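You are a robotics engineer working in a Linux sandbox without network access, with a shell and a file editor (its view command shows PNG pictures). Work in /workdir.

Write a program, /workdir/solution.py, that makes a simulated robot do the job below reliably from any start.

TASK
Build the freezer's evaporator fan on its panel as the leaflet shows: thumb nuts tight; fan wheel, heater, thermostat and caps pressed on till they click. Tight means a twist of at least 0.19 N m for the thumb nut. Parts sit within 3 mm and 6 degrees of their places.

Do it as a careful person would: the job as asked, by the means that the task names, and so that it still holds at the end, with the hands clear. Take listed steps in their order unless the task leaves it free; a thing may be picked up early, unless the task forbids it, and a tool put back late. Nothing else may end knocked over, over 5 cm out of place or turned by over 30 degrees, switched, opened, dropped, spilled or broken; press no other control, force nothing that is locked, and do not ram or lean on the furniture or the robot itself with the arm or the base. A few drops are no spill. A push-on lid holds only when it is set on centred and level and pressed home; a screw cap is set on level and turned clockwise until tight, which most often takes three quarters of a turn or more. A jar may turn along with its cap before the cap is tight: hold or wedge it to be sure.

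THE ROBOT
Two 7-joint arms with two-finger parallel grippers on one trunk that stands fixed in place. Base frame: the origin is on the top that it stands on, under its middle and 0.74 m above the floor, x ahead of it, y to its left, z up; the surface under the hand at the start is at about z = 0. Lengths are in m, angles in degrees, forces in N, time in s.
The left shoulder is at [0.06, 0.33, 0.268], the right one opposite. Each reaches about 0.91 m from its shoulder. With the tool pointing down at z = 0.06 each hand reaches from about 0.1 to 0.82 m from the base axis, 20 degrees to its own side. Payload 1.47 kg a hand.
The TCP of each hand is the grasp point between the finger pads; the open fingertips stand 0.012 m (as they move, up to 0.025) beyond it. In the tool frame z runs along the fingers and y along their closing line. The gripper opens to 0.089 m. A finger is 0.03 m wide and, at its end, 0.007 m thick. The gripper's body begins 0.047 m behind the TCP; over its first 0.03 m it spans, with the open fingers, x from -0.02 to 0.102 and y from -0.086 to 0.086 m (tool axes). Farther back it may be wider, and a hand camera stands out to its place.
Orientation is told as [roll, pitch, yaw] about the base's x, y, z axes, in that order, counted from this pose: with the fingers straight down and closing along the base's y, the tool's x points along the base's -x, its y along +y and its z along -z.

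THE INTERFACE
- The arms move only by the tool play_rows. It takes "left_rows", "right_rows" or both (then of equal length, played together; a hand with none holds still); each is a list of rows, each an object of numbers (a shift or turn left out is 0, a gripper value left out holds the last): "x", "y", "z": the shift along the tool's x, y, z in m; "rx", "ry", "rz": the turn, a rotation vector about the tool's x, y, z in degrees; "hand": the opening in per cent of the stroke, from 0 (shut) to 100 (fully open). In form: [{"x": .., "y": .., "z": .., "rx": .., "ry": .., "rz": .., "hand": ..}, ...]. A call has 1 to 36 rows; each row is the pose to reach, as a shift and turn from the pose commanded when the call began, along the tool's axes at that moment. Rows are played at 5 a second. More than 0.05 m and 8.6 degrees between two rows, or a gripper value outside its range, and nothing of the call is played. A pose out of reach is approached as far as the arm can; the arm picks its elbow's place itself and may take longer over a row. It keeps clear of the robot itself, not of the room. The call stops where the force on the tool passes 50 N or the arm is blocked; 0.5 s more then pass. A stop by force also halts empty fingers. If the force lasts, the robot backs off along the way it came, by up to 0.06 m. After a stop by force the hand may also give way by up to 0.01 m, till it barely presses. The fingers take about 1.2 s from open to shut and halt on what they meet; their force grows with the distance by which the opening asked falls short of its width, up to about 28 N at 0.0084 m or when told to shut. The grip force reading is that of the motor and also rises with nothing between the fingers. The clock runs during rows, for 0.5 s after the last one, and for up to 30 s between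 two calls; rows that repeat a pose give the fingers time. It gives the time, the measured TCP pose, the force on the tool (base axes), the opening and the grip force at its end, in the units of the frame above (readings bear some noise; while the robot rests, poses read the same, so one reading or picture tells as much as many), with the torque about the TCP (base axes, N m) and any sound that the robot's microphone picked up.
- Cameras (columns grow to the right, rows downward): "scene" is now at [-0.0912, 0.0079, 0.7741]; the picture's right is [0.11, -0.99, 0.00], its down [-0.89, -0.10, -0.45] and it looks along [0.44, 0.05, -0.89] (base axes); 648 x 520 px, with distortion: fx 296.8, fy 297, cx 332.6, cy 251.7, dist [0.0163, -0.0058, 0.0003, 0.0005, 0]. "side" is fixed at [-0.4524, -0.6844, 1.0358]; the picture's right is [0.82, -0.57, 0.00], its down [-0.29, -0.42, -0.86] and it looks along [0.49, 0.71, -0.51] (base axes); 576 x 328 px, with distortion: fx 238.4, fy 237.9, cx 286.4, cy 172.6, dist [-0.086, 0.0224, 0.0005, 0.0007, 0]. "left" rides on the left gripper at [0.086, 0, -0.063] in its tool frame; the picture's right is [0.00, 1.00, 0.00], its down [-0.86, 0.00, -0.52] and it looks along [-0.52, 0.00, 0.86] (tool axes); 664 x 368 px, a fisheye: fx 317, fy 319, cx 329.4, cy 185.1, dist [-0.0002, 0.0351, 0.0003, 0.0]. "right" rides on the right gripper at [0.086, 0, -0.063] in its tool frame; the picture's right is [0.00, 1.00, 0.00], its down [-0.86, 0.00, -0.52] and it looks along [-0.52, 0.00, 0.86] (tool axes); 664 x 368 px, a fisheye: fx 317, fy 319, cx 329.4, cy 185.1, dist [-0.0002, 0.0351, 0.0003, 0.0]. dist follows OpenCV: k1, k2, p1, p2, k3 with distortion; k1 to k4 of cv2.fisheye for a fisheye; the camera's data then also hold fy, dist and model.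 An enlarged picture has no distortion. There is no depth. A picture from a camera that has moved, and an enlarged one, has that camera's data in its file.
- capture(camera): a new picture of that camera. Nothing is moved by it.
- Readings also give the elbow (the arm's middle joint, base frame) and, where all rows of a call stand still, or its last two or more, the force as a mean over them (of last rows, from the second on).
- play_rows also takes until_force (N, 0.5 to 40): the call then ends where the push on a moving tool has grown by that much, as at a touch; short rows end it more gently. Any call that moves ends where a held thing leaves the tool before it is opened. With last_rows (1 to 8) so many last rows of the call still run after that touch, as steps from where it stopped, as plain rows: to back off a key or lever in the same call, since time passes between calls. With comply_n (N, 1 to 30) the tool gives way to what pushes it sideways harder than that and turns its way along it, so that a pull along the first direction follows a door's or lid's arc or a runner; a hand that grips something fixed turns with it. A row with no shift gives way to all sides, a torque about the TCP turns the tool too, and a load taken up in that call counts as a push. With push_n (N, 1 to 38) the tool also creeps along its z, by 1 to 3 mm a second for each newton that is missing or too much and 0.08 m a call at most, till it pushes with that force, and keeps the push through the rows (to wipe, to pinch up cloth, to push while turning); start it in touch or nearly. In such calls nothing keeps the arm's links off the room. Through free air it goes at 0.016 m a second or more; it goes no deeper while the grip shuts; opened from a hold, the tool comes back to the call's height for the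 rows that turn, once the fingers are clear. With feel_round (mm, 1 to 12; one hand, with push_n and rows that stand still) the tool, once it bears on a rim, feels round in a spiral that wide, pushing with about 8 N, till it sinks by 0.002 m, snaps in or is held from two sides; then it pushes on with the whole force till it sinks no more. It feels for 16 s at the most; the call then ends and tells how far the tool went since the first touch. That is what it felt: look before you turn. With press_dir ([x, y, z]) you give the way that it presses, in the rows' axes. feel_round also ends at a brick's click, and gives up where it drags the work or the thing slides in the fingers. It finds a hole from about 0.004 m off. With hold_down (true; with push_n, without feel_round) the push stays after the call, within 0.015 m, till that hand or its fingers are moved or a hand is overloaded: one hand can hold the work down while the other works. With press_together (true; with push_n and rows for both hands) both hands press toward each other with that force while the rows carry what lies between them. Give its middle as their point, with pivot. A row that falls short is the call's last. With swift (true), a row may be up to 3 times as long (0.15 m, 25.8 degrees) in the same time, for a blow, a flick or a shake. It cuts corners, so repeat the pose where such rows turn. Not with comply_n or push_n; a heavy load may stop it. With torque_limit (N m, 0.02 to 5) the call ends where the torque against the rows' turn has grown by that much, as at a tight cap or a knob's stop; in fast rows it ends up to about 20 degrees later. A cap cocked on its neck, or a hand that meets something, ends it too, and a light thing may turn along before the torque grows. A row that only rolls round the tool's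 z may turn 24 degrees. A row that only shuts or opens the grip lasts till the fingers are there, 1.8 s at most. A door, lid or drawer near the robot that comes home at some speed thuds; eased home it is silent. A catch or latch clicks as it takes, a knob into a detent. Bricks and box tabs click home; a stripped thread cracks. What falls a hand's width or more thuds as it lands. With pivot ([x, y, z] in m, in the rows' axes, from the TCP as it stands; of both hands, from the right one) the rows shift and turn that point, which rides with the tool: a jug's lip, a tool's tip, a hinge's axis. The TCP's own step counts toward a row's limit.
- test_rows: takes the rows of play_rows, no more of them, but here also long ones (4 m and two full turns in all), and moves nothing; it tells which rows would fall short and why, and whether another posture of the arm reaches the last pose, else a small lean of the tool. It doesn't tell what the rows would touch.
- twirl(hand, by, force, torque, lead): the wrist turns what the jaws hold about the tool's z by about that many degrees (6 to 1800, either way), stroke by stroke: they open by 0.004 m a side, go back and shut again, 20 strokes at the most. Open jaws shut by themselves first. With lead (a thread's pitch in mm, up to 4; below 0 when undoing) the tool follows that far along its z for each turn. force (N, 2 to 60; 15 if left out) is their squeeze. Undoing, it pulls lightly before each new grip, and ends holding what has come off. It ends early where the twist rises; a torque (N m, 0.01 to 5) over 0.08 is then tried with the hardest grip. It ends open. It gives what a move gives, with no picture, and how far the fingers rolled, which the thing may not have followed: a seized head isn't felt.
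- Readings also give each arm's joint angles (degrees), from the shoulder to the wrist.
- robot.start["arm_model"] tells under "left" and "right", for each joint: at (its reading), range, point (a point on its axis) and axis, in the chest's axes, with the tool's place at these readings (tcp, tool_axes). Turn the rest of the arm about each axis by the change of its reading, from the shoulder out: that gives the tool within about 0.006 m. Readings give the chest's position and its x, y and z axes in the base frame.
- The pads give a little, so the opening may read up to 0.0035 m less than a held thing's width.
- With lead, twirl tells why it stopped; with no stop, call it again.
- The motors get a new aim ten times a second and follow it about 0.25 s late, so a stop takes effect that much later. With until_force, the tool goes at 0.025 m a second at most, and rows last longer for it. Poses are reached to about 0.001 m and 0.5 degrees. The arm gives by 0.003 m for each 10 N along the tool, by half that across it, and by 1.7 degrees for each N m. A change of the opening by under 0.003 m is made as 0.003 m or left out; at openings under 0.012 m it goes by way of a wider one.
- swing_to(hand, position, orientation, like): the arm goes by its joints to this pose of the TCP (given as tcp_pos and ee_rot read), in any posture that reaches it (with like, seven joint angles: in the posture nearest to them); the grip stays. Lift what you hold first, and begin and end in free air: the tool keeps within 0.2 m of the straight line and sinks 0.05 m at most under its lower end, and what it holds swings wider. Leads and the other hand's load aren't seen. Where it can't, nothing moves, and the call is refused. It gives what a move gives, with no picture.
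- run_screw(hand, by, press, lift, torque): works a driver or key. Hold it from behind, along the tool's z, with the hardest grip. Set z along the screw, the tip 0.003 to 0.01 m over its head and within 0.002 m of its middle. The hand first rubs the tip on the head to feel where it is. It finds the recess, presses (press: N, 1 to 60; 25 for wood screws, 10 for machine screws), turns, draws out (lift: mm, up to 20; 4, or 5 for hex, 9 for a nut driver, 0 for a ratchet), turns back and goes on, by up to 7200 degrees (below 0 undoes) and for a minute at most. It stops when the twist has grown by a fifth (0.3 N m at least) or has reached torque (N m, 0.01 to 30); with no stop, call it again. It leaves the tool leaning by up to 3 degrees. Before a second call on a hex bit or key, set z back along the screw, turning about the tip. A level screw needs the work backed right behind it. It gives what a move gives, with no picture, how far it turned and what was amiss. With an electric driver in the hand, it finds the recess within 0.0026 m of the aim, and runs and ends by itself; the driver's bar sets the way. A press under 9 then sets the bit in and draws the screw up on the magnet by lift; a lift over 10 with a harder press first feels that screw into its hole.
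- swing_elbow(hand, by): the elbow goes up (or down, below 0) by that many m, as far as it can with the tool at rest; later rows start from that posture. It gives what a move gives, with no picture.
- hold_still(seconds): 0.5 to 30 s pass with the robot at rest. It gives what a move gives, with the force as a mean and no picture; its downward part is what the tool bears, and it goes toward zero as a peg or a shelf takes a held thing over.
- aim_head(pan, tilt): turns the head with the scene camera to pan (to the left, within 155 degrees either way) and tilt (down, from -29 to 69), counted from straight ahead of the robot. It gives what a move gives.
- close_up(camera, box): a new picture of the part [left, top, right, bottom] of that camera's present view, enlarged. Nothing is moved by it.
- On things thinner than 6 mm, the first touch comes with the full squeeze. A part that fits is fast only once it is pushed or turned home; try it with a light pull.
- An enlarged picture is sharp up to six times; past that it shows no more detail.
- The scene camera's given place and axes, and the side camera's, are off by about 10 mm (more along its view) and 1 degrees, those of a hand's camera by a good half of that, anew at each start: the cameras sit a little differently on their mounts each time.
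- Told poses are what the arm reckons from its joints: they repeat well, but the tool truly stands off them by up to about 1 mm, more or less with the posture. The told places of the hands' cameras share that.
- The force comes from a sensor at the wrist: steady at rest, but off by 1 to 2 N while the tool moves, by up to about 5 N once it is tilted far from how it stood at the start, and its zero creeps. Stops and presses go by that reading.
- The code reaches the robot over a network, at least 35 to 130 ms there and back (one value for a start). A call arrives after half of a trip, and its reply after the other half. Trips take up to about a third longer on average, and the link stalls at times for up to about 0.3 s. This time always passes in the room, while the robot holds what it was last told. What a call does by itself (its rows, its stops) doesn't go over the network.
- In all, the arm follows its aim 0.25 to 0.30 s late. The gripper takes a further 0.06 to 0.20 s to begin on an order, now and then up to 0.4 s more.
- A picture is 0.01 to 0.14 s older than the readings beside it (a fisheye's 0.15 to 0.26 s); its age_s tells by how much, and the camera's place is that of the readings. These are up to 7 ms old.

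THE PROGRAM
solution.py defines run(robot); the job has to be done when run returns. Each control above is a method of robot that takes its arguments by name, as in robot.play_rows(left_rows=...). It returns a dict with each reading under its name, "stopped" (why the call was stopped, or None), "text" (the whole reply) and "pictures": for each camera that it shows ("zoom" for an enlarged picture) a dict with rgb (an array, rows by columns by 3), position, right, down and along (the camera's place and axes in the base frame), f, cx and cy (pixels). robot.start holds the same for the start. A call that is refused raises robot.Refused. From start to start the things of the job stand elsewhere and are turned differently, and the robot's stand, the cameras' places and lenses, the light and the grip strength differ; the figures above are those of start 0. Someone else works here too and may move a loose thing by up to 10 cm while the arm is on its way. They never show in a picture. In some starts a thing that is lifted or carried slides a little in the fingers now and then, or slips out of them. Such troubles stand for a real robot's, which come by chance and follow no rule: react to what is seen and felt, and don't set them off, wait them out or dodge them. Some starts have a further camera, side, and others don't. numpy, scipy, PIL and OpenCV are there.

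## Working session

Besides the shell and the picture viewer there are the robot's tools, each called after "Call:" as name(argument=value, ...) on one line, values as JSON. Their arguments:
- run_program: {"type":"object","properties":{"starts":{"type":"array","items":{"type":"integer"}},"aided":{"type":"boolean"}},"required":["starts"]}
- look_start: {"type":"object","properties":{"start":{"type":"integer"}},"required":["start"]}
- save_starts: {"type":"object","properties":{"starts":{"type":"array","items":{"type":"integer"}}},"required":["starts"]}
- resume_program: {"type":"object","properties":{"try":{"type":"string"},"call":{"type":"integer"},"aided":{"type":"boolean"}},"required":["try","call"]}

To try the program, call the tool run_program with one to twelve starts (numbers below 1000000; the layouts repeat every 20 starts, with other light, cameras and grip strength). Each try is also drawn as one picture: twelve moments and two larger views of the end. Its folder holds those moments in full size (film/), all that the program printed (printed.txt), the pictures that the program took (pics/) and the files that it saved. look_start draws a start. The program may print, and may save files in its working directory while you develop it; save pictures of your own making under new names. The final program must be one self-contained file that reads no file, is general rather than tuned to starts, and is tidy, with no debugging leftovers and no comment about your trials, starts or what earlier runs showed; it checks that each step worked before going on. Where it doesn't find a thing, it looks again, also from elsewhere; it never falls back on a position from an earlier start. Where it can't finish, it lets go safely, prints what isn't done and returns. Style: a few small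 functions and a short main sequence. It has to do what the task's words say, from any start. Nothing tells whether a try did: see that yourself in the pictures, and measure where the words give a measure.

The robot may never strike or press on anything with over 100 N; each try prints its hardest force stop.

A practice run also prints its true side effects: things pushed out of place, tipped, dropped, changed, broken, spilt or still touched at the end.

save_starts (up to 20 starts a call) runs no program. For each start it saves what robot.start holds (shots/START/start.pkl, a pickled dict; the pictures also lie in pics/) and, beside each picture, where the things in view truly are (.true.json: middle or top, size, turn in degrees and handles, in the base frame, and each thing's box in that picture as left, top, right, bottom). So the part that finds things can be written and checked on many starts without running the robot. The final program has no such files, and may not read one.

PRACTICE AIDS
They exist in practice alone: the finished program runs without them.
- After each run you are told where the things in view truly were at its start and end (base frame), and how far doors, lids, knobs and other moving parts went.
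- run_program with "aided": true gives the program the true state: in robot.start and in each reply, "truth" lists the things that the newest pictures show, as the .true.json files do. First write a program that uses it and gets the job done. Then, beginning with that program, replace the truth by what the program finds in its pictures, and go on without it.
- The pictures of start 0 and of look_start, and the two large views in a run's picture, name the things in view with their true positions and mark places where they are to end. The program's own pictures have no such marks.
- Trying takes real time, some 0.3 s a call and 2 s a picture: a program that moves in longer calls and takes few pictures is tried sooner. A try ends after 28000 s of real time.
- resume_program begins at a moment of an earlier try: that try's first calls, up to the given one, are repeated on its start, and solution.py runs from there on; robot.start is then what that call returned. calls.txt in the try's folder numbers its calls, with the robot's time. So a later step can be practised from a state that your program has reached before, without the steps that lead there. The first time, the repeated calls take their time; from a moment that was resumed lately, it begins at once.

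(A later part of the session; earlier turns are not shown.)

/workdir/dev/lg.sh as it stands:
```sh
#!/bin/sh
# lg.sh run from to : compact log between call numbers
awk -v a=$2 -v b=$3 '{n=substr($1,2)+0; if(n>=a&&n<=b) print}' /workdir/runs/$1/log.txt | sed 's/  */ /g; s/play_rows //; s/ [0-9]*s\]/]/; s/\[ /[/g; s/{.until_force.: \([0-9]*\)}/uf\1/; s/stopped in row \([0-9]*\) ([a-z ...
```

View /workdir/viz/a.png

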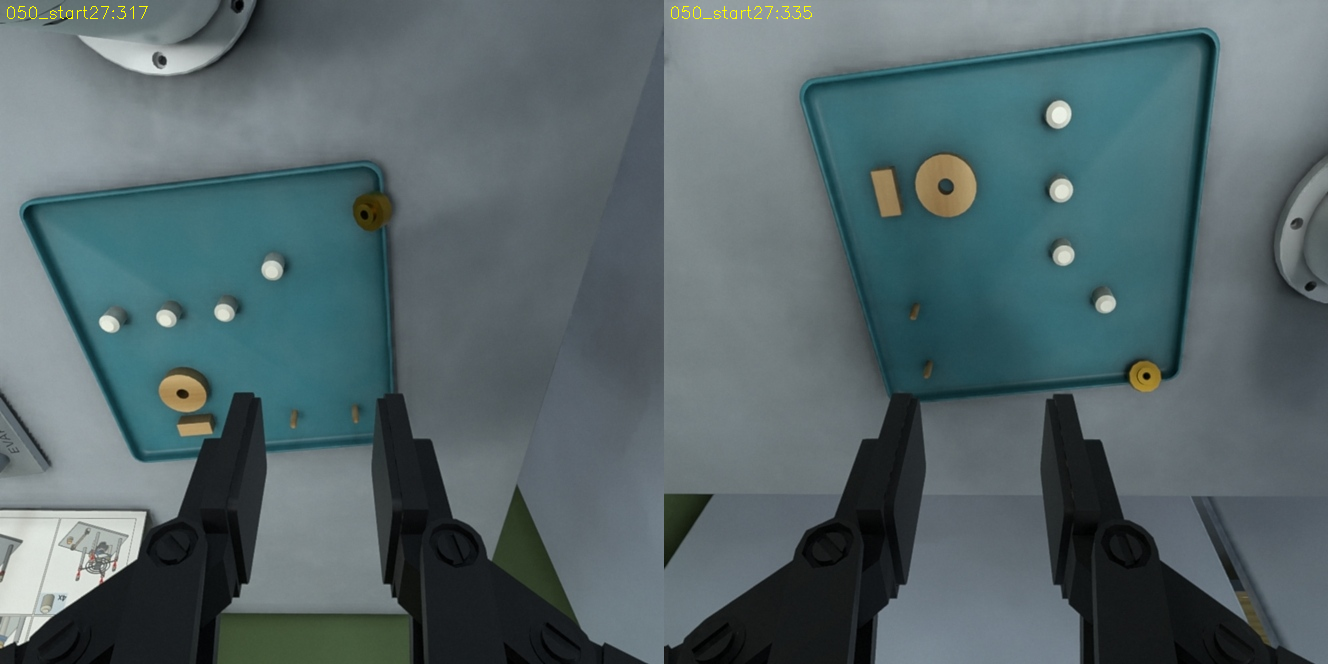

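```bash
cd /workdir; sh dev/lg.sh 050_start28 423 462 170 | grep -v "fit " | grep -E "CROWD|uf6|PRINT|TRUTH" ; sh dev/lg.sh 050_start28 843 905 150 | grep -E "CROWD|uf6|PRINT|TRUTH|SEEN|fit guard"; ls runs/050_start28/v04[23]*.jpg runs/050_start28/v08[5-9]*.jpg | tr '\n' ' ' | sed 's/runs.050_start28.//g'
```

```text
[424] TRUTH [380, 24, 24]/90 [377, 127, 84]/0
[424] PRINT thumb nut: the arm can't get there
[425] PRINT thumb nut: the arm can't get there
[427] CROWD 974 dislike 74 lean 20
[428] TRUTH [380, 24, 24]/90 [377, 127, 84]/0
[432] uf6 [380. 28.2 105.4] [0.1, 19.9, 107.7] F [0.2, 1.2, 0.7] gap 34.7 r2 TOUCH
[433] PRINT thumb nut: the fingers did not get to the part
[437] CROWD 955 dislike 164 lean 20
[438] TRUTH [380, 24, 24]/90 [377, 127, 84]/0
[442] uf6 [380.5 28.3 105.1] [0.1, 19.6, 108.6] F [0.0, 0.3, 1.9] gap 34.7 r2 TOUCH
[443] PRINT thumb nut: the fingers did not get to the part
[446] CROWD 967 dislike 254 lean 20
[447] TRUTH [380, 24, 24]/90 [377, 127, 84]/0
[451] uf6 [381.1 28.1 105.2] [0.1, 19.6, 107.6] F [0.0, 0.3, 1.5] gap 34.7 r2 TOUCH
[452] PRINT thumb nut: the fingers did not get to the part
[455] CROWD 902 dislike 344 lean 20
[456] TRUTH [380, 24, 24]/90 [377, 127, 84]/0
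[460] uf6 [380.8 28.3 105.2] [0.1, 19.6, 107.6] F [0.1, 0.4, 1.4] gap 34.7 r2 TOUCH
[461] PRINT thumb nut: the fingers did not get to the part
[843] PRINT guard: the part slipped out of the fingers
[844] TRUTH [457, -104, 28]/164
[848] CROWD 1 dislike 4 lean 0
[852] fit guard 0.07/1022 [372.82 81.12 127.8 -0.08 -0.04 174.57] d [-0.08 -0.06 -1.53 -0.01 -0.02 0.12]
[852] fit guard 0.09/1013 [372.99 81.59 126.6 0.23 2.87 174.42] d [0.09 0.41 -2.74 -1.9 0.27 -0. ]
[852] PRINT guard: the part is not on its seat
[854] fit guard 0.08/65 [402.82 46.47 3.96 0. -0. 82.54] d [-0.15 1.23 -99.04 0. 0. -0.79]
[854] TRUTH [457, -104, 28]/164
[856] fit guard 0.13/577 [387.5 243.14 127.61 21.04 49.75 0.72] d [-0.47 -0.1 -0.39 -0. 0.02 0.79]
[856] fit guard 0.12/573 [388.49 243.6 127.17 18.8 50.79 0.87] d [0.99 0.46 -0.44 -1.87 0.87 1.21]
[856] fit guard 0.14/575 [387.36 243.03 128.31 16.75 52.37 -1.31] d [-0.13 -0.11 0.7 -4.47 2.69 0.43]
[856] fit guard 0.13/579 [387.17 243.43 129.53 20.12 50.41 1.26] d [-0.33 0.29 1.92 -0.57 0.5 0.95]
[856] fit guard 0.14/574 [387.53 243.1 127.14 25.55 47.68 9.49] d [-0.43 -0.14 -0.86 0. 0.03 0.27]
[856] fit guard 0.15/573 [387.84 242.61 126.71 24.8 48.25 9.3 ] d [0.3 -0.5 -0.43 -0.75 0.48 0.25]
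[856] fit guard 0.15/565 [387.32 241.16 127.1 23.39 49.86 9.99] d [-0.21 -1.94 -0.04 -1.75 1.72 1.74]
[856] fit guard 0.14/574 [387.62 242.87 126.54 25.37 47.75 9.28] d [0.09 -0.24 -0.6 -0.25 0.08 -0.09]
[856] fit guard 0.14/580 [388.13 244.24 127.01 29.43 45.67 19.45] d [0.17 1. -0.99 0. 0.04 1.04]
[856] fit guard 0.15/577 [388.21 244.04 127.25 28.9 46.45 19.21] d [0.08 -0.2 0.24 -0.63 0.67 0.19]
[856] fit guard 0.14/568 [387.98 242.58 125.54 27.52 47.54 18.69] d [-0.15 -1.66 -1.47 -2.14 1.49 0.52]
[856] fit guard 0.15/582 [387.76 244.47 128.55 29.33 46.35 19.55] d [-0.37 0.23 1.54 -0.1 0.6 0.31]
[856] fit guard 0.16/609 [387.22 243.26 127.4 33.81 42.85 27.75] d [-0.74 0.01 -0.6 -0.03 0.01 0.04]
[856] fit guard 0.17/606 [386.77 243.2 129.28 33.57 43.99 27.77] d [-0.45 -0.06 1.88 -0.38 0.97 0.47]
[856] fit guard 0.18/577 [390.71 242.45 119.2 33.63 45.65 27.78] d [3.49 -0.81 -8.2 -0.56 2.49 1. ]
[856] fit guard 0.19/610 [386.67 243.22 129.79 33.38 43.72 27.87] d [-0.55 -0.03 2.39 -0.46 0.64 0.52]
[856] fit guard 0.14/554 [387.14 242.52 127.28 37.79 40.03 36.88] d [-0.82 -0.72 -0.72 -0.01 0.01 -0.06]
[856] fit guard 0.18/539 [391.05 242.84 120.52 36.95 41.95 36.6 ] d [3.91 0.32 -6.76 -1.24 1.43 0.67]
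[856] fit guard 0.19/523 [389.15 242.16 124.91 35.98 45.21 34.63] d [2. -0.37 -2.37 -3.49 4.37 0.43]
[856] fit guard 0.22/505 [390.26 242.29 123.27 36.11 45.91 34.8 ] d [1.12 0.14 -1.64 0.05 0.63 0.35]
[856] fit guard 0.13/553 [386.9 242.06 127.08 41.76 36.74 45.54] d [-1.06 -1.18 -0.92 0. 0.02 -0.66]
[856] fit guard 0.13/528 [392.4 244.95 120.01 37.77 41.72 41.98] d [5.5 2.88 -7.08 -6. 3.33 -0.25]
[856] fit guard 0.19/527 [391.63 245.89 123.38 36.86 45.83 38.75] d [4.73 3.82 -3.71 -9.01 7.2 -1.1 ]
[856] fit guard 0.23/521 [395.72 247.64 116.3 38.02 46.02 40.57] d [4.09 1.75 -7.07 1.68 0.25 1.27]
[856] fit guard 0.10/564 [386.64 242.5 127.5 45.45 33.28 54.47] d [-1.33 -0.74 -0.5 0. 0.02 -0.93]
[856] fit guard 0.12/559 [388.62 243.88 126.87 41.03 38.06 49.74] d [1.98 1.38 -0.63 -6.89 2.84 -1.35]
[856] fit guard 0.17/548 [391.85 248.18 123.68 39.77 43.7 45.93] d [5.22 5.67 -3.83 -11.08 7.71 -1.88]
[856] fit guard 0.20/547 [394.21 250.59 120.39 38.17 45.37 42.79] d [2.36 2.42 -3.28 -3.05 1.36 -1.56]
[856] fit guard 0.12/575 [388.2 243.92 127.41 48.41 31.04 66.28] d [0.23 0.67 -0.59 0. 0.03 1.98]
[856] fit guard 0.14/568 [389.65 245.06 125.56 46.52 33.01 65.03] d [1.45 1.14 -1.85 -2.68 0.68 -0.04]
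[856] fit guard 0.16/571 [388.7 245.84 127.37 45.91 36.73 63.12] d [0.5 1.92 -0.04 -5.33 3.45 0.08]
[856] fit guard 0.14/573 [389.44 245.12 126.21 46.83 32.67 65.32] d [1.25 1.2 -1.2 -2.21 0.53 0.04]
[856] fit guard 0.12/573 [386.81 242.25 127.93 52.13 26.23 73.66] d [-1.15 -1. -0.07 -0. 0.01 0.08]
[856] fit guard 0.14/567 [388.56 241.79 126.27 49.92 29.09 74.57] d [1.75 -0.45 -1.66 -2.55 0.33 2.1 ]
[856] fit guard 0.12/557 [388.13 241.92 124.65 51.65 29.82 73.61] d [1.32 -0.33 -3.28 -1.96 2.04 1.59]
[856] fit guard 0.13/571 [387.43 242.12 127.04 51.46 27.27 73.44] d [0.62 -0.13 -0.89 -1.03 0.35 0.29]
[856] fit guard 0.14/547 [391.1 243.28 115.66 20.7 49.89 1.46] d [0.14 0.04 -0.34 -0. 0.01 1.58]
[856] fit guard 0.15/544 [392.88 243.28 111.88 19.6 50.1 1.53] d [1.78 -0. -3.77 -0.93 0.13 0.54]
[856] fit guard 0.13/541 [392.49 242.81 112.59 19.96 50.31 2.55] d [1.39 -0.48 -3.07 -0.19 0.19 1.3 ]
[856] fit guard 0.16/547 [392.74 243.45 112.39 19.33 50.05 1.31] d [1.64 0.17 -3.26 -1.25 0.1 0.45]
[856] fit guard 0.13/550 [391.09 243.83 114.59 25.78 47.58 8.98] d [0.13 0.59 -1.41 -0. 0.05 -0.28]
[856] fit guard 0.14/542 [392.6 243.85 111.73 24.52 48. 9.53] d [1.51 0.02 -2.86 -0.9 0.14 1.05]
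[856] fit guard 0.16/544 [392.56 242.94 112.48 23.05 48.8 9.82] d [1.47 -0.89 -2.11 -2.09 0.67 2.02]
[856] fit guard 0.14/547 [391.5 243.18 113.19 25.21 47.77 8.65] d [0.41 -0.66 -1.4 -0.63 0.17 -0.02]
[856] fit guard 0.12/548 [390.41 242.76 115.7 29.67 45.45 18.81] d [-0.55 -0.49 -0.3 -0.01 0.02 0.36]
[856] fit guard 0.14/538 [391.99 242.32 113.34 28.68 46.55 18.95] d [1.58 -0.44 -2.36 -0.92 0.8 0.76]
[856] fit guard 0.14/536 [390.39 241.07 115.94 28.67 47.27 18.33] d [-0.02 -1.69 0.25 -1.23 1.59 0.44]
[856] fit guard 0.14/540 [392.55 242.48 112.11 28.48 46.08 19.02] d [2.13 -0.28 -3.58 -1.02 0.3 0.76]
[856] fit guard 0.16/581 [390.32 242.48 115.16 33.99 42.7 27.39] d [-0.64 -0.77 -0.84 0. 0.01 -0.36]
[856] fit guard 0.17/574 [391.74 242.24 111.77 33.96 42.96 27.43] d [1.42 -0.24 -3.39 -0.05 0.22 0.12]
[856] fit guard 0.17/569 [391.14 242.34 113.29 34.58 44.83 27.16] d [0.82 -0.13 -1.87 0.12 2.16 0.32]
[856] fit guard 0.17/571 [391.9 242.21 111.38 33.94 42.74 27.42] d [1.58 -0.27 -3.78 -0.03 0.02 0.05]
[856] fit guard 0.16/548 [390.22 242.74 115.12 37.99 39.78 36.28] d [-0.74 -0.51 -0.88 -0.01 0.01 -0.72]
[856] fit guard 0.16/549 [391.94 242.27 111.54 36.98 40.5 35.51] d [1.71 -0.47 -3.57 -1.31 0.45 -0.14]
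[856] fit guard 0.17/536 [390.78 242.37 114.77 36.82 43.14 34.47] d [0.56 -0.37 -0.35 -2.39 2.93 -0.02]
[856] fit guard 0.16/558 [391.25 242.35 112.01 37.42 39.78 35.77] d [1.03 -0.39 -3.1 -0.68 -0.09 -0.29]
[856] fit guard 0.13/529 [389.8 242.45 115.46 41.9 36.5 45.02] d [-1.17 -0.8 -0.54 0. 0.01 -1.23]
[856] fit guard 0.16/525 [393.76 245.14 111.33 38.45 41.08 40.98] d [3.96 2.69 -4.13 -5.62 3.37 -0.92]
[856] fit guard 0.17/515 [392.67 244.27 111.98 39.87 41.29 41.75] d [2.87 1.82 -3.48 -4.19 3.93 -0.47]
[856] fit guard 0.16/527 [392.03 243.61 113.31 39.08 39.47 41.82] d [2.23 1.16 -2.15 -4.35 2.08 -0.99]
[856] fit guard 0.10/541 [390.64 243.32 115.76 45.05 34.04 56.07] d [-0.32 0.08 -0.24 0. 0.01 0.81]
[856] fit guard 0.12/547 [390.97 245.49 116.97 44.17 36.59 55.03] d [0.33 2.17 1.21 -1.96 1.78 0.32]
[856] fit guard 0.17/564 [392.55 249.48 115.74 43.57 40.65 52.06] d [1.91 6.16 -0.02 -4.88 5.36 -0.35]
[856] fit guard 0.16/574 [393.64 251.05 113.47 45.32 39.67 54.54] d [1.09 1.56 -2.27 2.7 -0.5 1.32]
[856] fit guard 0.12/543 [390.8 242.92 115.03 48.74 30.21 64.67] d [-0.17 -0.32 -0.97 0.01 0.04 0.22]
[856] fit guard 0.13/526 [394.69 243.4 108.43 47.3 32.52 64.31] d [3.9 0.48 -6.6 -2.16 0.96 0.82]
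[856] fit guard 0.12/533 [393.41 244.19 111.62 46.36 34.64 62.39] d [2.61 1.27 -3.41 -4.4 2.48 0.22]
[856] fit guard 0.13/541 [392.33 244. 113.15 47.64 32.14 63.04] d [1.53 1.07 -1.88 -2.2 1.21 -0.45]
[856] fit guard 0.12/545 [390.78 242.96 115.73 52. 26.76 74.61] d [-0.19 -0.28 -0.27 -0. 0.01 1.12]
[856] fit guard 0.12/545 [391.53 243.22 114.69 51.66 28.36 74.07] d [0.75 0.26 -1.04 -1.16 0.97 0.27]
[856] fit guard 0.14/544 [392.5 243.77 114.1 50.7 30.47 74.41] d [1.73 0.8 -1.63 -2.68 1.67 1.53]
[856] fit guard 0.13/547 [391.62 243.46 114.48 51.77 27.93 74.01] d [0.84 0.5 -1.25 -0.91 0.78 0.02]
[856] fit guard 0.13/617 [379.89 244. 138.74 21.13 49.74 0.55] d [0.92 0.75 -1.26 0. 0.04 0.6 ]
[856] fit guard 0.15/607 [381.39 244.6 135.69 20.72 50.3 1.08] d [1.51 0.61 -3.05 -0.11 0.44 0.72]
[856] fit guard 0.15/617 [379.79 243.47 139.09 20.71 51.57 1.65] d [-0.1 -0.53 0.34 0.17 1.58 1.43]
[856] fit guard 0.15/610 [381.01 244.7 136.25 21.38 49.94 0.94] d [1.12 0.7 -2.5 0.39 0.15 0.27]
[856] fit guard 0.13/619 [379.67 243.66 139.48 25.04 47.95 10.65] d [0.7 0.42 -0.52 0. 0.01 1.51]
[856] fit guard 0.13/615 [379.62 243.01 139.86 24.63 48.57 10.99] d [-0.04 -0.65 0.38 -0.24 0.47 0.59]
[856] fit guard 0.14/613 [379.3 242.99 139.86 24.4 49.1 11.12] d [-0.36 -0.68 0.38 -0.41 0.93 0.91]
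[856] fit guard 0.13/609 [380.17 243.57 138.51 25.06 48.2 11.09] d [0.51 -0.1 -0.97 0.19 0.16 0.43]
[856] fit guard 0.13/619 [379.5 243.58 139.33 29.44 45.6 19.37] d [0.53 0.33 -0.67 -0.01 0. 0.96]
[856] fit guard 0.13/621 [379.18 243.62 140.76 29.64 46.76 19.6 ] d [-0.32 0.05 1.43 0.16 1.09 0.45]
[856] fit guard 0.16/616 [379.16 243.55 138.88 29.37 47.12 18.82] d [-0.34 -0.03 -0.44 -0.42 1.52 -0.02]
[856] fit guard 0.14/617 [379.28 243.53 140.56 29.18 46.44 19.25] d [-0.21 -0.05 1.23 -0.36 0.75 0.22]
[856] fit guard 0.17/654 [378.52 243.17 139.99 34.09 42.59 27.07] d [-0.44 -0.07 -0.01 -0.01 0. -0.71]
[856] fit guard 0.17/647 [379.35 242.94 138.72 33.99 43.16 27.06] d [0.83 -0.23 -1.27 -0.17 0.5 0.21]
[856] fit guard 0.20/638 [379.9 244.42 135.56 35.53 44.63 26.69] d [1.38 1.25 -4.43 0.83 2.35 -0.07]
[856] fit guard 0.17/652 [378.19 243.18 141.1 34.05 42.85 27.02] d [-0.33 0.01 1.11 -0.09 0.23 0.05]
[856] fit guard 0.15/613 [378.66 243.68 139.97 37.95 39.82 36.42] d [-0.3 0.43 -0.03 -0. -0.01 -0.58]
[856] fit guard 0.16/607 [378.52 243.36 142.42 36.57 42.33 34.82] d [-0.14 -0.31 2.45 -2.32 2.07 -0.11]
[856] fit guard 0.19/605 [378.58 245.29 142.96 37.72 44.33 35.07] d [-0.08 1.62 2.99 -1.64 4.15 0.57]
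[856] fit guard 0.16/609 [378.51 243.62 141.69 36.94 41.33 35.19] d [-0.15 -0.06 1.72 -1.65 1.24 -0.25]
[856] fit guard 0.11/601 [378.53 243.51 140.14 41.69 36.8 45.73] d [-0.43 0.27 0.14 -0. -0.01 -0.46]
[856] fit guard 0.16/585 [381.29 246.91 138.06 38.37 41.78 40.58] d [2.75 3.4 -2.08 -6.04 4. -1.73]
[856] fit guard 0.17/599 [382.63 250.5 138.02 39.11 44.81 39.58] d [1.34 3.58 -0.04 -0.48 3.08 0.12]
[856] fit guard 0.18/599 [381.27 247.18 137.88 38.11 42.32 39.29] d [-0.02 0.27 -0.18 -0.86 0.64 -0.82]
[856] fit guard 0.09/609 [379.61 243.93 139.23 45.01 34.11 56.23] d [0.65 0.68 -0.77 0.01 0.01 0.98]
[856] fit guard 0.13/602 [382.66 247.36 135.94 43.95 37.52 54.8 ] d [3.05 3.44 -3.3 -2.55 2.43 0.38]
[856] fit guard 0.17/645 [381.71 251.58 140.15 45.91 39.11 55.5 ] d [-0.95 4.22 4.22 1.31 2.01 0.94]
[856] fit guard 0.16/610 [383.23 249.25 134.73 45.56 37.1 55.94] d [0.57 1.88 -1.2 1.87 0.2 0.53]
[856] fit guard 0.10/616 [378.81 243.12 139.82 48.66 30.22 64.84] d [-0.16 -0.12 -0.18 -0. -0.04 0.38]
[856] fit guard 0.12/613 [378.98 243.15 139.74 48.99 31.52 65.49] d [0.17 0.03 -0.09 -0.03 0.91 1.1 ]
[856] fit guard 0.15/617 [377.46 243.37 140.56 51.29 30.19 66.09] d [-1.34 0.25 0.74 2.48 1.05 0.87]
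[856] fit guard 0.16/616 [377.16 243.41 140.63 51.79 29.69 66.06] d [-0.3 0.04 0.07 0.57 -0.06 -0.28]
[856] fit guard 0.13/622 [379.47 244.05 139.29 52.09 26.42 74.01] d [0.5 0.81 -0.71 0.01 0.02 0.46]
[856] fit guard 0.12/614 [380.72 245.29 138.32 51.62 28.87 72.88] d [1.25 1.24 -0.98 -1.84 1.6 0.15]
[856] fit guard 0.16/623 [379.05 245.64 142.32 52.44 30.56 72.01] d [-0.42 1.58 3.03 -2.3 3.39 0.18]
[856] fit guard 0.14/621 [379.61 244.76 139.25 52.88 26.07 74.65] d [0.15 0.71 -0.04 0.96 0.05 0.38]
[856] TRUTH [457, -104, 28]/164
[858] TRUTH [457, -104, 28]/164
[860] fit guard 0.13/581 [387.75 242.17 151.78 9.8 53.12 -0.85] d [-0.21 -1.08 -0.22 -0. 0.01 -0.92]
[860] fit guard 0.16/568 [387.63 241.41 153.19 11.18 53.93 -1.32] d [-0.12 -0.76 1.41 1.01 0.87 -0.93]
[860] fit guard 0.16/568 [387.71 241.16 153.18 11.5 54.6 -1.64] d [-0.04 -1.01 1.4 1.17 1.57 -1.29]
[860] fit guard 0.16/569 [387.75 241.53 152.92 11.15 53.79 -1.35] d [-0. -0.64 1.14 0.97 0.74 -0.95]
[860] fit guard 0.14/590 [387.41 241.86 151.89 14.25 52.16 8.74] d [-0.55 -1.38 -0.11 0.01 0.01 -0.55]
[860] fit guard 0.17/576 [387.11 240.98 154.24 16.04 52.78 8.13] d [-0.31 -0.89 2.35 1.26 0.86 -1.18]
[860] fit guard 0.16/574 [387.07 239.14 154.06 16.88 54.37 8.37] d [-0.34 -2.72 2.17 2.04 2.5 -1.09]
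[860] fit guard 0.16/576 [387.12 240.97 154.26 16.04 52.72 8.13] d [-0.29 -0.89 2.38 1.27 0.8 -1.19]
[860] fit guard 0.12/594 [387.51 241.86 152.42 18.92 50.85 17.73] d [-0.45 -1.39 0.42 0.01 0.02 -0.82]
[860] fit guard 0.17/574 [388.77 241.97 151.5 21.55 51.96 18. ] d [1.26 0.11 -0.91 2.26 1.54 -0.57]
[860] fit guard 0.16/577 [388.52 239.14 151.2 22.82 54.03 18.92] d [-0.25 -2.83 -0.31 1.29 2.14 0.72]
[860] fit guard 0.17/571 [389. 242.09 151.24 21.56 52.7 18.35] d [0.23 0.12 -0.26 0.09 0.68 0.45]
[860] fit guard 0.15/594 [387.56 242.22 150.62 23.11 49.46 27.64] d [-0.4 -1.02 -1.38 0. 0.01 -0.1 ]
[860] fit guard 0.17/569 [388.6 242.41 150.11 24.81 50.37 26.49] d [1.03 0.19 -0.51 0.81 1.46 -1.37]
[860] fit guard 0.17/572 [388.52 240.23 149.85 25.54 51.76 26.08] d [0.96 -1.99 -0.77 1.02 3.01 -1.63]
[860] fit guard 0.17/570 [388.58 242.45 150.1 24.79 50.24 26.62] d [1.01 0.23 -0.52 0.86 1.31 -1.28]
[860] fit guard 0.12/569 [388.42 243. 150.36 28.13 47.21 35.48] d [0.46 -0.25 -1.64 -0. 0. -1.59]
[860] fit guard 0.15/554 [390.03 243.65 147.17 28.99 47.74 34.37] d [1.6 0.65 -3.19 0.14 0.93 -1.07]
[860] fit guard 0.15/558 [390.03 241.38 146.51 29.98 50.09 33.87] d [1.6 -1.61 -3.85 0.26 3.45 -1.09]
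[860] fit guard 0.15/555 [389.82 243.54 147.62 29.04 47.01 34.22] d [1.4 0.54 -2.74 0.27 0.3 -1.43]
[860] fit guard 0.12/565 [387.74 243.23 151.65 31.74 45.75 46.59] d [-0.23 -0.01 -0.35 -0. 0.01 0.48]
[860] fit guard 0.16/535 [390.8 243.75 147.29 35.43 45.9 46.62] d [3.06 0.51 -4.36 2.92 1.69 -0.93]
[860] fit guard 0.15/522 [394.22 244.85 137.97 35.63 47.66 44.72] d [3.41 1.11 -9.32 -1.13 1.89 -1. ]
[860] fit guard 0.18/531 [391.08 243.93 146.42 35.81 46.62 47.15] d [0.28 0.19 -0.86 0.34 0.68 0.61]
[860] fit guard 0.14/563 [387.38 241.92 151.15 35.81 43.68 56.54] d [-0.58 -1.33 -0.85 0.01 -0.01 1.32]
< truncated lines 163-267 >
...3 127.86 1.34 -3.78 174.45] d [-0.17 -0.12 -1.43 2.44 0.79 -0. ]
[897] PRINT guard: the part is not on its seat
[899] TRUTH [455, -103, 23]/168
[901] fit guard 0.13/579 [387.76 243.11 127.84 20.68 49.91 1.51] d [-0.24 -0.12 -0.16 -0. 0.02 1.63]
[901] fit guard 0.14/573 [389.01 243.07 126.29 17.89 50.32 0.89] d [1.26 -0.04 -1.55 -2.68 0.34 0.67]
[901] fit guard 0.14/573 [386.21 241.79 130.54 16.97 51.91 -0.21] d [-1.54 -1.32 2.69 -3.87 2.03 0.36]
[901] fit guard 0.15/577 [388.19 243.09 128.14 18.72 50.47 1.06] d [0.43 -0.02 0.3 -1.88 0.51 0.5 ]
[901] fit guard 0.15/581 [387.09 243.49 127.28 25.89 47.48 8.72] d [-0.91 0.26 -0.72 0. 0.03 -0.56]
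[901] fit guard 0.14/577 [387.98 243.52 124.38 24.56 47.11 7.61] d [0.88 0.03 -2.9 -1.62 -0.32 -0.54]
[901] fit guard 0.15/574 [386.5 241.9 128.41 22.76 50.2 8.25] d [-0.6 -1.6 1.13 -2.98 2.32 1.39]
[901] fit guard 0.15/578 [387.76 243.77 124.98 24.84 47.12 7.76] d [0.67 0.28 -2.29 -1.3 -0.3 -0.51]
[901] fit guard 0.14/583 [387.43 243.59 127.4 29.77 45.4 18.59] d [-0.57 0.36 -0.6 -0. 0.03 0.12]
[901] fit guard 0.15/578 [387.42 242.32 128.29 27.76 46.43 17.92] d [-0.01 -1.27 0.89 -2.12 0.68 0.39]
[901] fit guard 0.15/571 [386.9 241.57 127.79 27.66 47.89 18.51] d [-0.53 -2.02 0.39 -2.1 1.92 1.34]
[901] fit guard 0.14/579 [386.86 243.12 129.65 28.69 46.32 18.18] d [-0.57 -0.47 2.25 -1.19 0.72 0.27]
[901] fit guard 0.18/609 [387.3 242.95 127.08 33.83 42.84 27.72] d [-0.7 -0.28 -0.92 -0.03 0.02 0.01]
[901] fit guard 0.17/613 [386.9 242.94 128.96 33.55 43.71 27.81] d [-0.4 -0.01 1.88 -0.34 0.69 0.45]
[901] fit guard 0.18/580 [389.03 242.49 123.34 33.45 45.97 27.96] d [1.74 -0.46 -3.74 -0.7 2.68 1.34]
[901] fit guard 0.18/613 [386.42 243.02 130.11 33.55 43.72 27.8 ] d [-0.88 0.06 3.03 -0.35 0.7 0.45]
[901] fit guard 0.16/559 [386.82 242.14 127.13 37.97 39.81 36.35] d [-1.18 -1.09 -0.87 -0.01 0.01 -0.65]
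[901] fit guard 0.15/545 [389.78 241.84 121.77 36.83 40.88 36.17] d [2.96 -0.3 -5.36 -1.27 0.57 0.52]
[901] fit guard 0.18/537 [390.2 242.27 120.03 37.52 43.12 35.92] d [3.39 0.13 -7.1 -1.23 2.82 0.96]
[901] fit guard 0.17/549 [388.79 241.81 124.08 36.76 40.95 35.95] d [1.98 -0.33 -3.05 -1.43 0.66 0.38]
[901] fit guard 0.15/558 [386.6 242.51 127.74 41.81 36.67 45.37] d [-1.4 -0.73 -0.26 0.01 0.03 -0.84]
[901] fit guard 0.16/547 [388.81 243.23 127.08 35.96 41.68 39.47] d [2.2 0.72 -0.66 -8.45 3.19 -1.84]
[901] fit guard 0.19/526 [392.5 246.96 121.83 37.89 45.5 39.98] d [5.89 4.45 -5.91 -7.61 7.03 -0.21]
[901] fit guard 0.20/530 [396.46 249.08 115.11 38.92 45.96 41.56] d [3.97 2.12 -6.71 1.42 0.47 1.2 ]
[901] fit guard 0.11/569 [386.64 242.64 127.43 45.46 33.26 54.44] d [-1.36 -0.59 -0.57 0.01 0.02 -0.97]
[901] fit guard 0.12/564 [388.25 243.83 127.82 42.28 37.69 51.23] d [1.61 1.19 0.39 -5.21 2.75 -0.39]
[901] fit guard 0.18/545 [391.37 248.39 124.57 39. 44.32 43.55] d [4.73 5.74 -2.86 -12.76 8.52 -3.44]
[901] fit guard 0.18/549 [393.39 249.75 121.59 38.09 45.58 42.21] d [2.02 1.36 -2.97 -1.63 0.97 -0.4 ]
[901] fit guard 0.12/573 [387.69 243.13 127.46 48.56 30.66 65.55] d [-0.31 -0.1 -0.54 0. 0.03 1.19]
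[901] fit guard 0.12/564 [389.9 244.03 124.49 46.52 32.85 65.16] d [2.22 0.9 -2.97 -2.57 0.53 0.8 ]
[901] fit guard 0.13/578 [388.32 245.41 130.29 45.44 37.9 63.48] d [0.63 2.28 2.83 -5.99 3.97 1.75]
[901] fit guard 0.11/566 [389.48 243.54 125.16 46.5 32.8 64.58] d [1.8 0.4 -2.3 -2.78 0.64 0.28]
[901] fit guard 0.13/573 [387.28 241.99 127.73 52. 26.74 74.58] d [-0.72 -1.25 -0.27 0. 0.01 1.08]
[901] fit guard 0.12/571 [388.14 241.69 127.06 49.93 28.78 74.69] d [0.86 -0.3 -0.67 -2.37 0.08 1.05]
[901] fit guard 0.15/556 [389.16 241.96 124.23 50.86 31.22 74.96] d [1.88 -0.03 -3.5 -2.69 2.09 2.38]
[901] fit guard 0.13/573 [388.29 241.96 127.27 49.95 29.01 74.3 ] d [1. -0.03 -0.46 -2.6 0.34 0.83]
[901] fit guard 0.13/549 [390.94 243. 115.07 20.97 49.8 0.9 ] d [-0.06 -0.23 -0.93 0. 0.03 0.97]
[901] fit guard 0.15/542 [392.44 242.72 111.32 21.2 49.84 2. ] d [1.49 -0.29 -3.75 0.65 -0.13 0.86]
[901] fit guard 0.14/539 [391.46 241.96 113.52 20.51 50.47 2.14] d [0.51 -1.05 -1.55 0.12 0.43 1.37]
[901] fit guard 0.14/544 [392.92 243.26 110.83 20.49 50.03 0.94] d [1.98 0.26 -4.24 -0.4 0.19 0.27]
[901] fit guard 0.12/554 [391.8 244.23 113.8 25.34 47.86 9.93] d [0.8 1. -2.2 -0.02 0.09 0.77]
[901] fit guard 0.17/549 [391.84 243.5 113.68 24.35 48.41 9.88] d [0.04 -0.73 -0.12 -0.9 0.41 0.46]
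[901] fit guard 0.14/546 [392.69 242.8 113.33 22.29 49.36 10.6 ] d [0.85 -0.7 -0.35 -1.55 0.52 1.6 ]
[901] fit guard 0.16/548 [391.89 243.4 113.49 24.23 48.41 9.83] d [0.05 -0.1 -0.19 -0.13 -0.01 -0. ]
[901] fit guard 0.13/549 [390.39 242.52 115.64 29.53 45.54 19.12] d [-0.61 -0.72 -0.36 -0.02 0.01 0.69]
[901] fit guard 0.15/544 [391.02 241.95 114.55 28.85 46.52 19.01] d [0.64 -0.57 -1.09 -0.73 0.79 0.41]
[901] fit guard 0.15/542 [389.88 241.7 115.91 29.37 47.14 18.61] d [-0.5 -0.81 0.27 -0.48 1.56 0.06]
[901] fit guard 0.16/542 [391.67 242.18 113.22 28.69 46.08 19.03] d [1.28 -0.33 -2.42 -0.82 0.34 0.36]
[901] fit guard 0.18/583 [390.37 242.24 114.71 33.95 42.75 27.47] d [-0.63 -1. -1.29 -0.01 0.03 -0.27]
[901] fit guard 0.18/574 [392.12 241.89 110.81 33.92 43.19 27.45] d [1.75 -0.34 -3.91 -0.1 0.39 0.13]
[901] fit guard 0.16/563 [392.5 241.81 111.18 33.87 44.89 27.56] d [2.13 -0.42 -3.54 -0.35 1.89 0.8 ]
[901] fit guard 0.19/569 [392.17 241.9 110.64 33.95 43.13 27.45] d [1.8 -0.34 -4.07 -0.07 0.34 0.1 ]
[901] fit guard 0.16/551 [390.38 242.65 114.58 37.93 39.87 36.45] d [-0.62 -0.59 -1.42 -0.02 0.02 -0.53]
[901] fit guard 0.17/540 [391.38 242.48 112.54 37.94 40.85 36.31] d [1. -0.17 -2.03 -0.25 0.89 0.23]
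[901] fit guard 0.17/534 [389.78 242.15 115.86 37.93 42.53 35.44] d [-0.6 -0.5 1.28 -0.93 2.54 0.11]
[901] fit guard 0.16/543 [390.85 242.2 113.39 37.74 40.37 36.2 ] d [0.47 -0.45 -1.19 -0.36 0.42 0.02]
[901] fit guard 0.14/532 [389.33 241.86 115.5 42. 36.4 44.75] d [-1.67 -1.37 -0.5 0.01 0.04 -1.51]
[901] fit guard 0.18/517 [392.68 243. 112.78 37.96 41.55 40.2 ] d [3.35 1.14 -2.73 -6.44 3.75 -1.01]
[901] fit guard 0.18/519 [392.54 243.67 109.84 41.56 40.45 42.66] d [3.21 1.81 -5.67 -2.22 3.68 -0.07]
[901] fit guard 0.20/524 [395.08 245.42 102.43 43.02 38.92 43.9 ] d [2.54 1.74 -7.41 2.09 -0.97 0.11]
[901] fit guard 0.11/542 [389.86 242.24 115.79 45.26 33.63 55.23] d [-1.14 -1. -0.21 0. 0.01 -0.11]
[901] fit guard 0.11/544 [388.73 241.36 117.87 45.49 34.32 55.36] d [-1.13 -0.88 2.08 -0.01 0.61 0.37]
[901] fit guard 0.14/545 [389.71 244.57 115.73 47.5 35.91 53.54] d [-0.15 2.34 -0.05 0.43 3.25 -0.77]
[901] fit guard 0.12/544 [387.67 241.1 118.69 47.03 32.04 57.09] d [-2.19 -1.13 2.9 2.65 -0.82 0.68]
[901] fit guard 0.11/543 [389.95 241.94 115.4 48.84 29.87 64.07] d [-1.05 -1.3 -0.6 0. 0.01 -0.45]
[901] fit guard 0.11/529 [394.36 242.79 108.39 46.92 32.69 63.65] d [4.41 0.85 -7.02 -2.74 1.1 1.04]
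[901] fit guard 0.12/537 [392.98 243.74 111.31 47.52 33.79 63.26] d [3.02 1.8 -4.09 -2.84 2.29 1.16]
[901] fit guard 0.11/534 [393.66 242.63 108.96 47.19 31.76 63.31] d [3.71 0.69 -6.45 -2.29 0.67 0.32]
[901] fit guard 0.14/546 [390.04 241.84 115.48 52.15 26.17 73.56] d [-0.96 -1.4 -0.52 0. 0.02 -0.04]
[901] fit guard 0.13/541 [391.36 241.6 112.45 52.41 26.48 74.1 ] d [1.32 -0.24 -3.03 0.24 0.19 0.59]
[901] fit guard 0.12/538 [391.23 241.18 112.88 52.51 28.39 74.3 ] d [1.19 -0.66 -2.6 -0.46 1.41 1.62]
[901] fit guard 0.14/541 [390.97 241.67 113.01 52.9 25.86 74.16] d [0.93 -0.17 -2.47 0.89 0.06 0.36]
[901] fit guard 0.13/610 [379.22 240.77 139.03 21.26 49.67 0.28] d [0.22 0.54 -0.97 0. 0.03 0.31]
[901] fit guard 0.15/607 [379.88 241.2 138. 20.76 50.49 -0.25] d [0.65 0.42 -1.02 -0.61 0.86 -0.11]
[901] fit guard 0.14/610 [379.15 240.21 141.44 18.27 51.89 0.04] d [-0.08 -0.56 2.41 -2.61 2.06 1.38]
[901] fit guard 0.15/608 [379.77 241.52 137.69 21.12 50.16 -0.44] d [0.54 0.75 -1.34 -0.38 0.59 -0.48]
[901] fit guard 0.13/609 [379.52 240.6 139.02 25.16 47.91 10.38] d [0.52 0.36 -0.98 0.01 0.03 1.23]
[901] fit guard 0.14/610 [378.02 240.38 142.58 25.57 48.9 10.9 ] d [-1.5 -0.21 3.56 0.54 0.93 0.52]
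[901] fit guard 0.14/605 [378.14 238.83 143.07 23.38 49.77 10.98] d [-1.38 -1.77 4.05 -1.38 1.44 1.6 ]
[901] fit guard 0.15/608 [379.43 240.88 139.08 25.61 48.21 10.73] d [-0.09 0.28 0.06 0.52 0.29 0.2 ]
[901] fit guard 0.13/606 [378.81 239.83 139.46 29.61 45.49 18.99] d [-0.19 -0.4 -0.54 0. 0. 0.54]
[901] fit guard 0.13/602 [379.54 239.91 137.77 29.91 45.58 20.02] d [0.73 0.07 -1.69 0.66 -0.04 0.8 ]
[901] fit guard 0.14/590 [379.5 239.37 136.04 29.48 46.61 19.31] d [0.69 -0.46 -3.42 -0.08 0.96 0.63]
[901] fit guard 0.14/596 [379.81 239.73 136.77 29.45 45.21 19.55] d [1. -0.1 -2.69 0.1 -0.4 0.45]
[901] fit guard 0.18/619 [378.5 239.83 139.27 34.02 42.71 27.38] d [-0.5 -0.4 -0.73 0.03 0.02 -0.38]
[901] fit guard 0.17/619 [378.42 239.95 139.17 34.45 43.16 27.28] d [-0.08 0.12 -0.1 0.27 0.55 -0.07]
[901] fit guard 0.22/601 [378.6 239.82 136.89 35.15 44.47 26.8 ] d [0.1 -0.01 -2.38 0.51 2.05 -0.26]
[901] fit guard 0.18/613 [379.06 239.81 137.54 34.4 42.76 27.25] d [0.56 -0.03 -1.73 0.27 0.19 -0.2 ]
[901] fit guard 0.16/576 [378.63 240.55 139. 38.02 39.8 36.28] d [-0.37 0.32 -1. 0.01 0.04 -0.72]
[901] fit guard 0.16/578 [378.93 240.83 141.3 36.05 43.28 34. ] d [0.3 0.27 2.3 -3.27 2.86 -0.17]
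[901] fit guard 0.16/589 [379.87 242.2 138.23 36.75 43.77 33.84] d [1.24 1.64 -0.76 -2.83 3.57 -0.3 ]
[901] fit guard 0.16/567 [379.27 240.95 138.12 38.2 40.38 36.38] d [0.64 0.4 -0.88 0.07 0.54 0.25]
[901] fit guard 0.11/585 [378.04 240.21 139.36 41.98 36.43 44.83] d [-0.96 -0.02 -0.64 0.01 0.03 -1.43]
[901] fit guard 0.16/567 [379.73 242.61 140.89 38.01 42.24 39.76] d [1.69 2.4 1.53 -6.74 4.45 -1.19]
[901] fit guard 0.19/562 [383.26 246.33 137.39 37.87 46.61 37.8 ] d [3.54 3.71 -3.5 -1.88 4.12 0.01]
[901] fit guard 0.18/575 [379.18 242.77 143.81 36.62 44.01 38.02] d [-0.55 0.16 2.93 -2.26 1.37 -0.46]
[901] fit guard 0.09/601 [379.17 240.6 138.7 45.28 33.68 55.27] d [0.17 0.37 -1.3 0.01 0.05 -0.06]
[901] fit guard 0.12/590 [381.25 242.78 137.18 44.06 37.03 54.34] d [2.08 2.18 -1.52 -2.44 2.22 0.8 ]
[901] fit guard 0.14/602 [381.68 245.74 138.13 44.49 40.05 52.69] d [2.5 5.14 -0.57 -3.69 5.16 0.66]
[901] fit guard 0.16/618 [382.39 247.89 139.85 44.24 41.03 54.56] d [0.71 2.15 1.72 0.26 0.22 2.03]
[901] fit guard 0.13/608 [379.45 241.19 139.65 48.41 31.03 66.31] d [0.45 0.95 -0.35 0.01 0.01 2. ]
[901] fit guard 0.13/606 [379.72 241.63 139.07 48.88 31.61 66.83] d [0.27 0.44 -0.58 0.31 0.53 0.66]
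[901] fit guard 0.14/605 [378.66 241.14 140.37 49.62 32.61 66.95] d [-0.79 -0.05 0.72 0.51 1.59 1.15]
[901] fit guard 0.12/610 [379.1 241.39 140.1 49.19 30.79 66.83] d [-0.35 0.2 0.45 0.88 0.13 0.28]
[901] fit guard 0.12/606 [379.07 240.58 139.18 52.12 26.34 73.84] d [0.07 0.34 -0.82 0.01 0.03 0.28]
[901] fit guard 0.12/611 [378.8 241.02 142.4 51.14 30.13 71.92] d [-0.27 0.44 3.21 -3.09 2.4 0.11]
[901] fit guard 0.17/616 [378.98 240.7 144.61 50.11 32.55 72.34] d [-0.09 0.12 5.42 -4.74 3.25 1.6 ]
[901] fit guard 0.16/612 [379.65 241.23 143.61 50.05 32.57 72.52] d [0.67 0.53 -0.99 0.02 -0.07 0.17]
[901] TRUTH [455, -103, 23]/168
[903] TRUTH [455, -103, 23]/168
[905] fit guard 0.12/580 [387.29 242.19 152.65 9.3 53.19 0.15] d [-0.71 -1.05 0.65 -0. -0. 0.16]
[905] fit guard 0.16/572 [386.35 240.14 155.66 10.64 54.53 -0.43] d [-0.94 -2.05 3.01 0.93 1.41 -0.97]
[905] fit guard 0.17/578 [385.14 236.56 158.16 10.9 56.21 -1.9 ] d [-1.21 -3.58 2.5 -0.36 1.81 -1.22]
[905] fit guard 0.16/572 [386.23 239.78 156.25 11.17 54.95 -0.68] d [-0.12 -0.36 0.59 0.36 0.45 -0.41]
[905] fit guard 0.13/590 [387.18 242.49 152.07 13.67 52.34 9.92] d [-0.82 -0.75 0.07 0. 0.02 0.72]
[905] fit guard 0.16/574 [387.46 240.95 153.48 15.97 53.67 9.3 ] d [0.28 -1.54 1.42 1.66 1.63 -1.3 ]
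[905] fit guard 0.18/572 [387.92 240.61 152.93 17.24 54.14 9.72] d [0.74 -1.88 0.86 2.91 2.22 -1.41]
[905] fit guard 0.18/573 [387.99 240.68 152.9 17.44 54.1 9.74] d [0.07 0.07 -0.03 0.18 -0.02 -0.07]
[905] fit guard 0.12/588 [387.35 242.59 152.05 18.19 51.17 19.27] d [-0.65 -0.65 0.05 -0. 0.03 0.85]
[905] fit guard 0.17/565 [389.44 242.41 149.73 20.4 53.05 17.42] d [2.08 -0.18 -2.32 0.9 2.45 -2.09]
[905] fit guard 0.18/568 [389.8 239.96 149.14 22.66 54.64 17.89] d [0.36 -2.45 -0.6 1.99 1.91 -0.19]
[905] fit guard 0.19/561 [390.27 242.71 148.69 20.92 53.72 17.01] d [0.83 0.3 -1.04 0.2 0.79 -0.42]
[905] fit guard 0.13/597 [386.86 241.83 152.56 23.06 49.52 27.78] d [-1.14 -1.4 0.56 0.01 0.04 0.06]
[905] fit guard 0.17/570 [387.77 241.27 152.05 24.93 50.43 27.01] d [0.91 -0.56 -0.51 1.1 1.45 -1.1 ]
[905] fit guard 0.18/577 [388.3 239.18 150.46 25.12 52.53 24.85] d [0.52 -2.08 -1.59 -1.08 2.31 -1.34]
[905] fit guard 0.18/571 [388.56 241.48 150.97 25.47 51. 26.2 ] d [0.79 0.21 -1.08 0.02 0.79 -0.73]
[905] fit guard 0.12/581 [387.42 242.84 151.77 27.3 47.86 37.5 ] d [-0.58 -0.4 -0.23 0. 0.02 0.6 ]
[905] fit guard 0.15/552 [390.37 243.18 147.48 29.45 49.34 34.66] d [2.96 0.34 -4.3 0.25 2.47 -2.67]
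[905] fit guard 0.16/556 [389.58 240.99 148.86 31.6 49.78 36.42] d [2.16 -1.85 -2.91 2.66 3.4 -1.72]
[905] fit guard 0.16/555 [390.08 243.11 147.88 29.1 49.08 34.83] d [2.67 0.28 -3.89 0.09 2.09 -2.49]
[905] fit guard 0.13/570 [387.35 242.95 151.58 31.6 45.9 46.99] d [-0.65 -0.28 -0.42 0. 0.02 0.91]
[905] fit guard 0.15/536 [391.04 243.96 146.14 33.57 47.5 44.26] d [3.68 1.01 -5.44 -0.02 2.59 -2.32]
[905] fit guard 0.19/534 [391.37 244.13 144.74 33.98 48.14 44.74] d [4.01 1.18 -6.84 0.32 3.24 -1.8 ]
[905] fit guard 0.13/568 [386.95 241.47 152.65 35.67 43.88 56.94] d [-1.05 -1.77 0.65 -0.01 0.02 1.77]
[905] fit guard 0.18/539 [387.68 239.63 152.06 37.27 44.64 57.35] d [0.73 -1.84 -0.59 1.12 1.33 0.27]
[905] fit guard 0.18/504 [388.55 239.6 150.3 39.61 45.77 57.71] d [0.87 -0.03 -1.76 1.54 1.99 0.21]
[905] fit guard 0.17/530 [387.96 239.68 151.72 37.54 44.8 57.35] d [0.28 0.05 -0.34 0.15 0.26 -0. ]
[905] fit guard 0.14/585 [387.13 241.83 152.27 39.95 41.34 66.26] d [-0.87 -1.41 0.27 -0. 0.01 1.96]
[905] fit guard 0.16/564 [386.97 240.36 153.62 40.61 42.3 65.75] d [-0.16 -1.46 1.35 -0.11 1.15 -0.15]
[905] fit guard 0.19/522 [387.73 238.96 152.74 42.65 43.02 63.49] d [0.6 -2.87 0.47 0.16 3.17 -2.12]
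[905] fit guard 0.18/506 [388.29 239.02 151.76 42.93 43.52 62.94] d [0.56 0.06 -0.98 -0.21 0.62 -0.3 ]
[905] fit guard 0.12/563 [387.7 242.64 151.62 44.6 37.72 73.96] d [-0.3 -0.59 -0.38 -0.01 0.03 0.41]
[905] fit guard 0.16/551 [390.14 243.62 146.48 45.9 37.97 72.8 ] d [2.44 0.98 -5.14 0.32 1.15 -1.01]
[905] fit guard 0.17/553 [390.37 243.5 146.36 46.49 38.03 72.33] d [2.67 0.85 -5.26 0.52 1.63 -1.45]
[905] fit guard 0.18/551 [390.79 243.72 145.86 46.99 37.81 71.86] d [0.42 0.22 -0.5 0.25 0.23 -0.55]
[905] TRUTH [455, -103, 23]/168
v0421.jpg v0422.jpg v0424.jpg v0428.jpg v0431.jpg v0438.jpg v0851.jpg v0852.jpg v0854.jpg v0856.jpg v0858.jpg v0860.jpg v0862.jpg v0864.jpg v0866.jpg v0868.jpg v0871.jpg v0873.jpg v0875.jpg v0877.jpg v0880.jpg v0883.jpg v0889.jpg v0894.jpg v0896.jpg v0897.jpg v0899.jpg 
```

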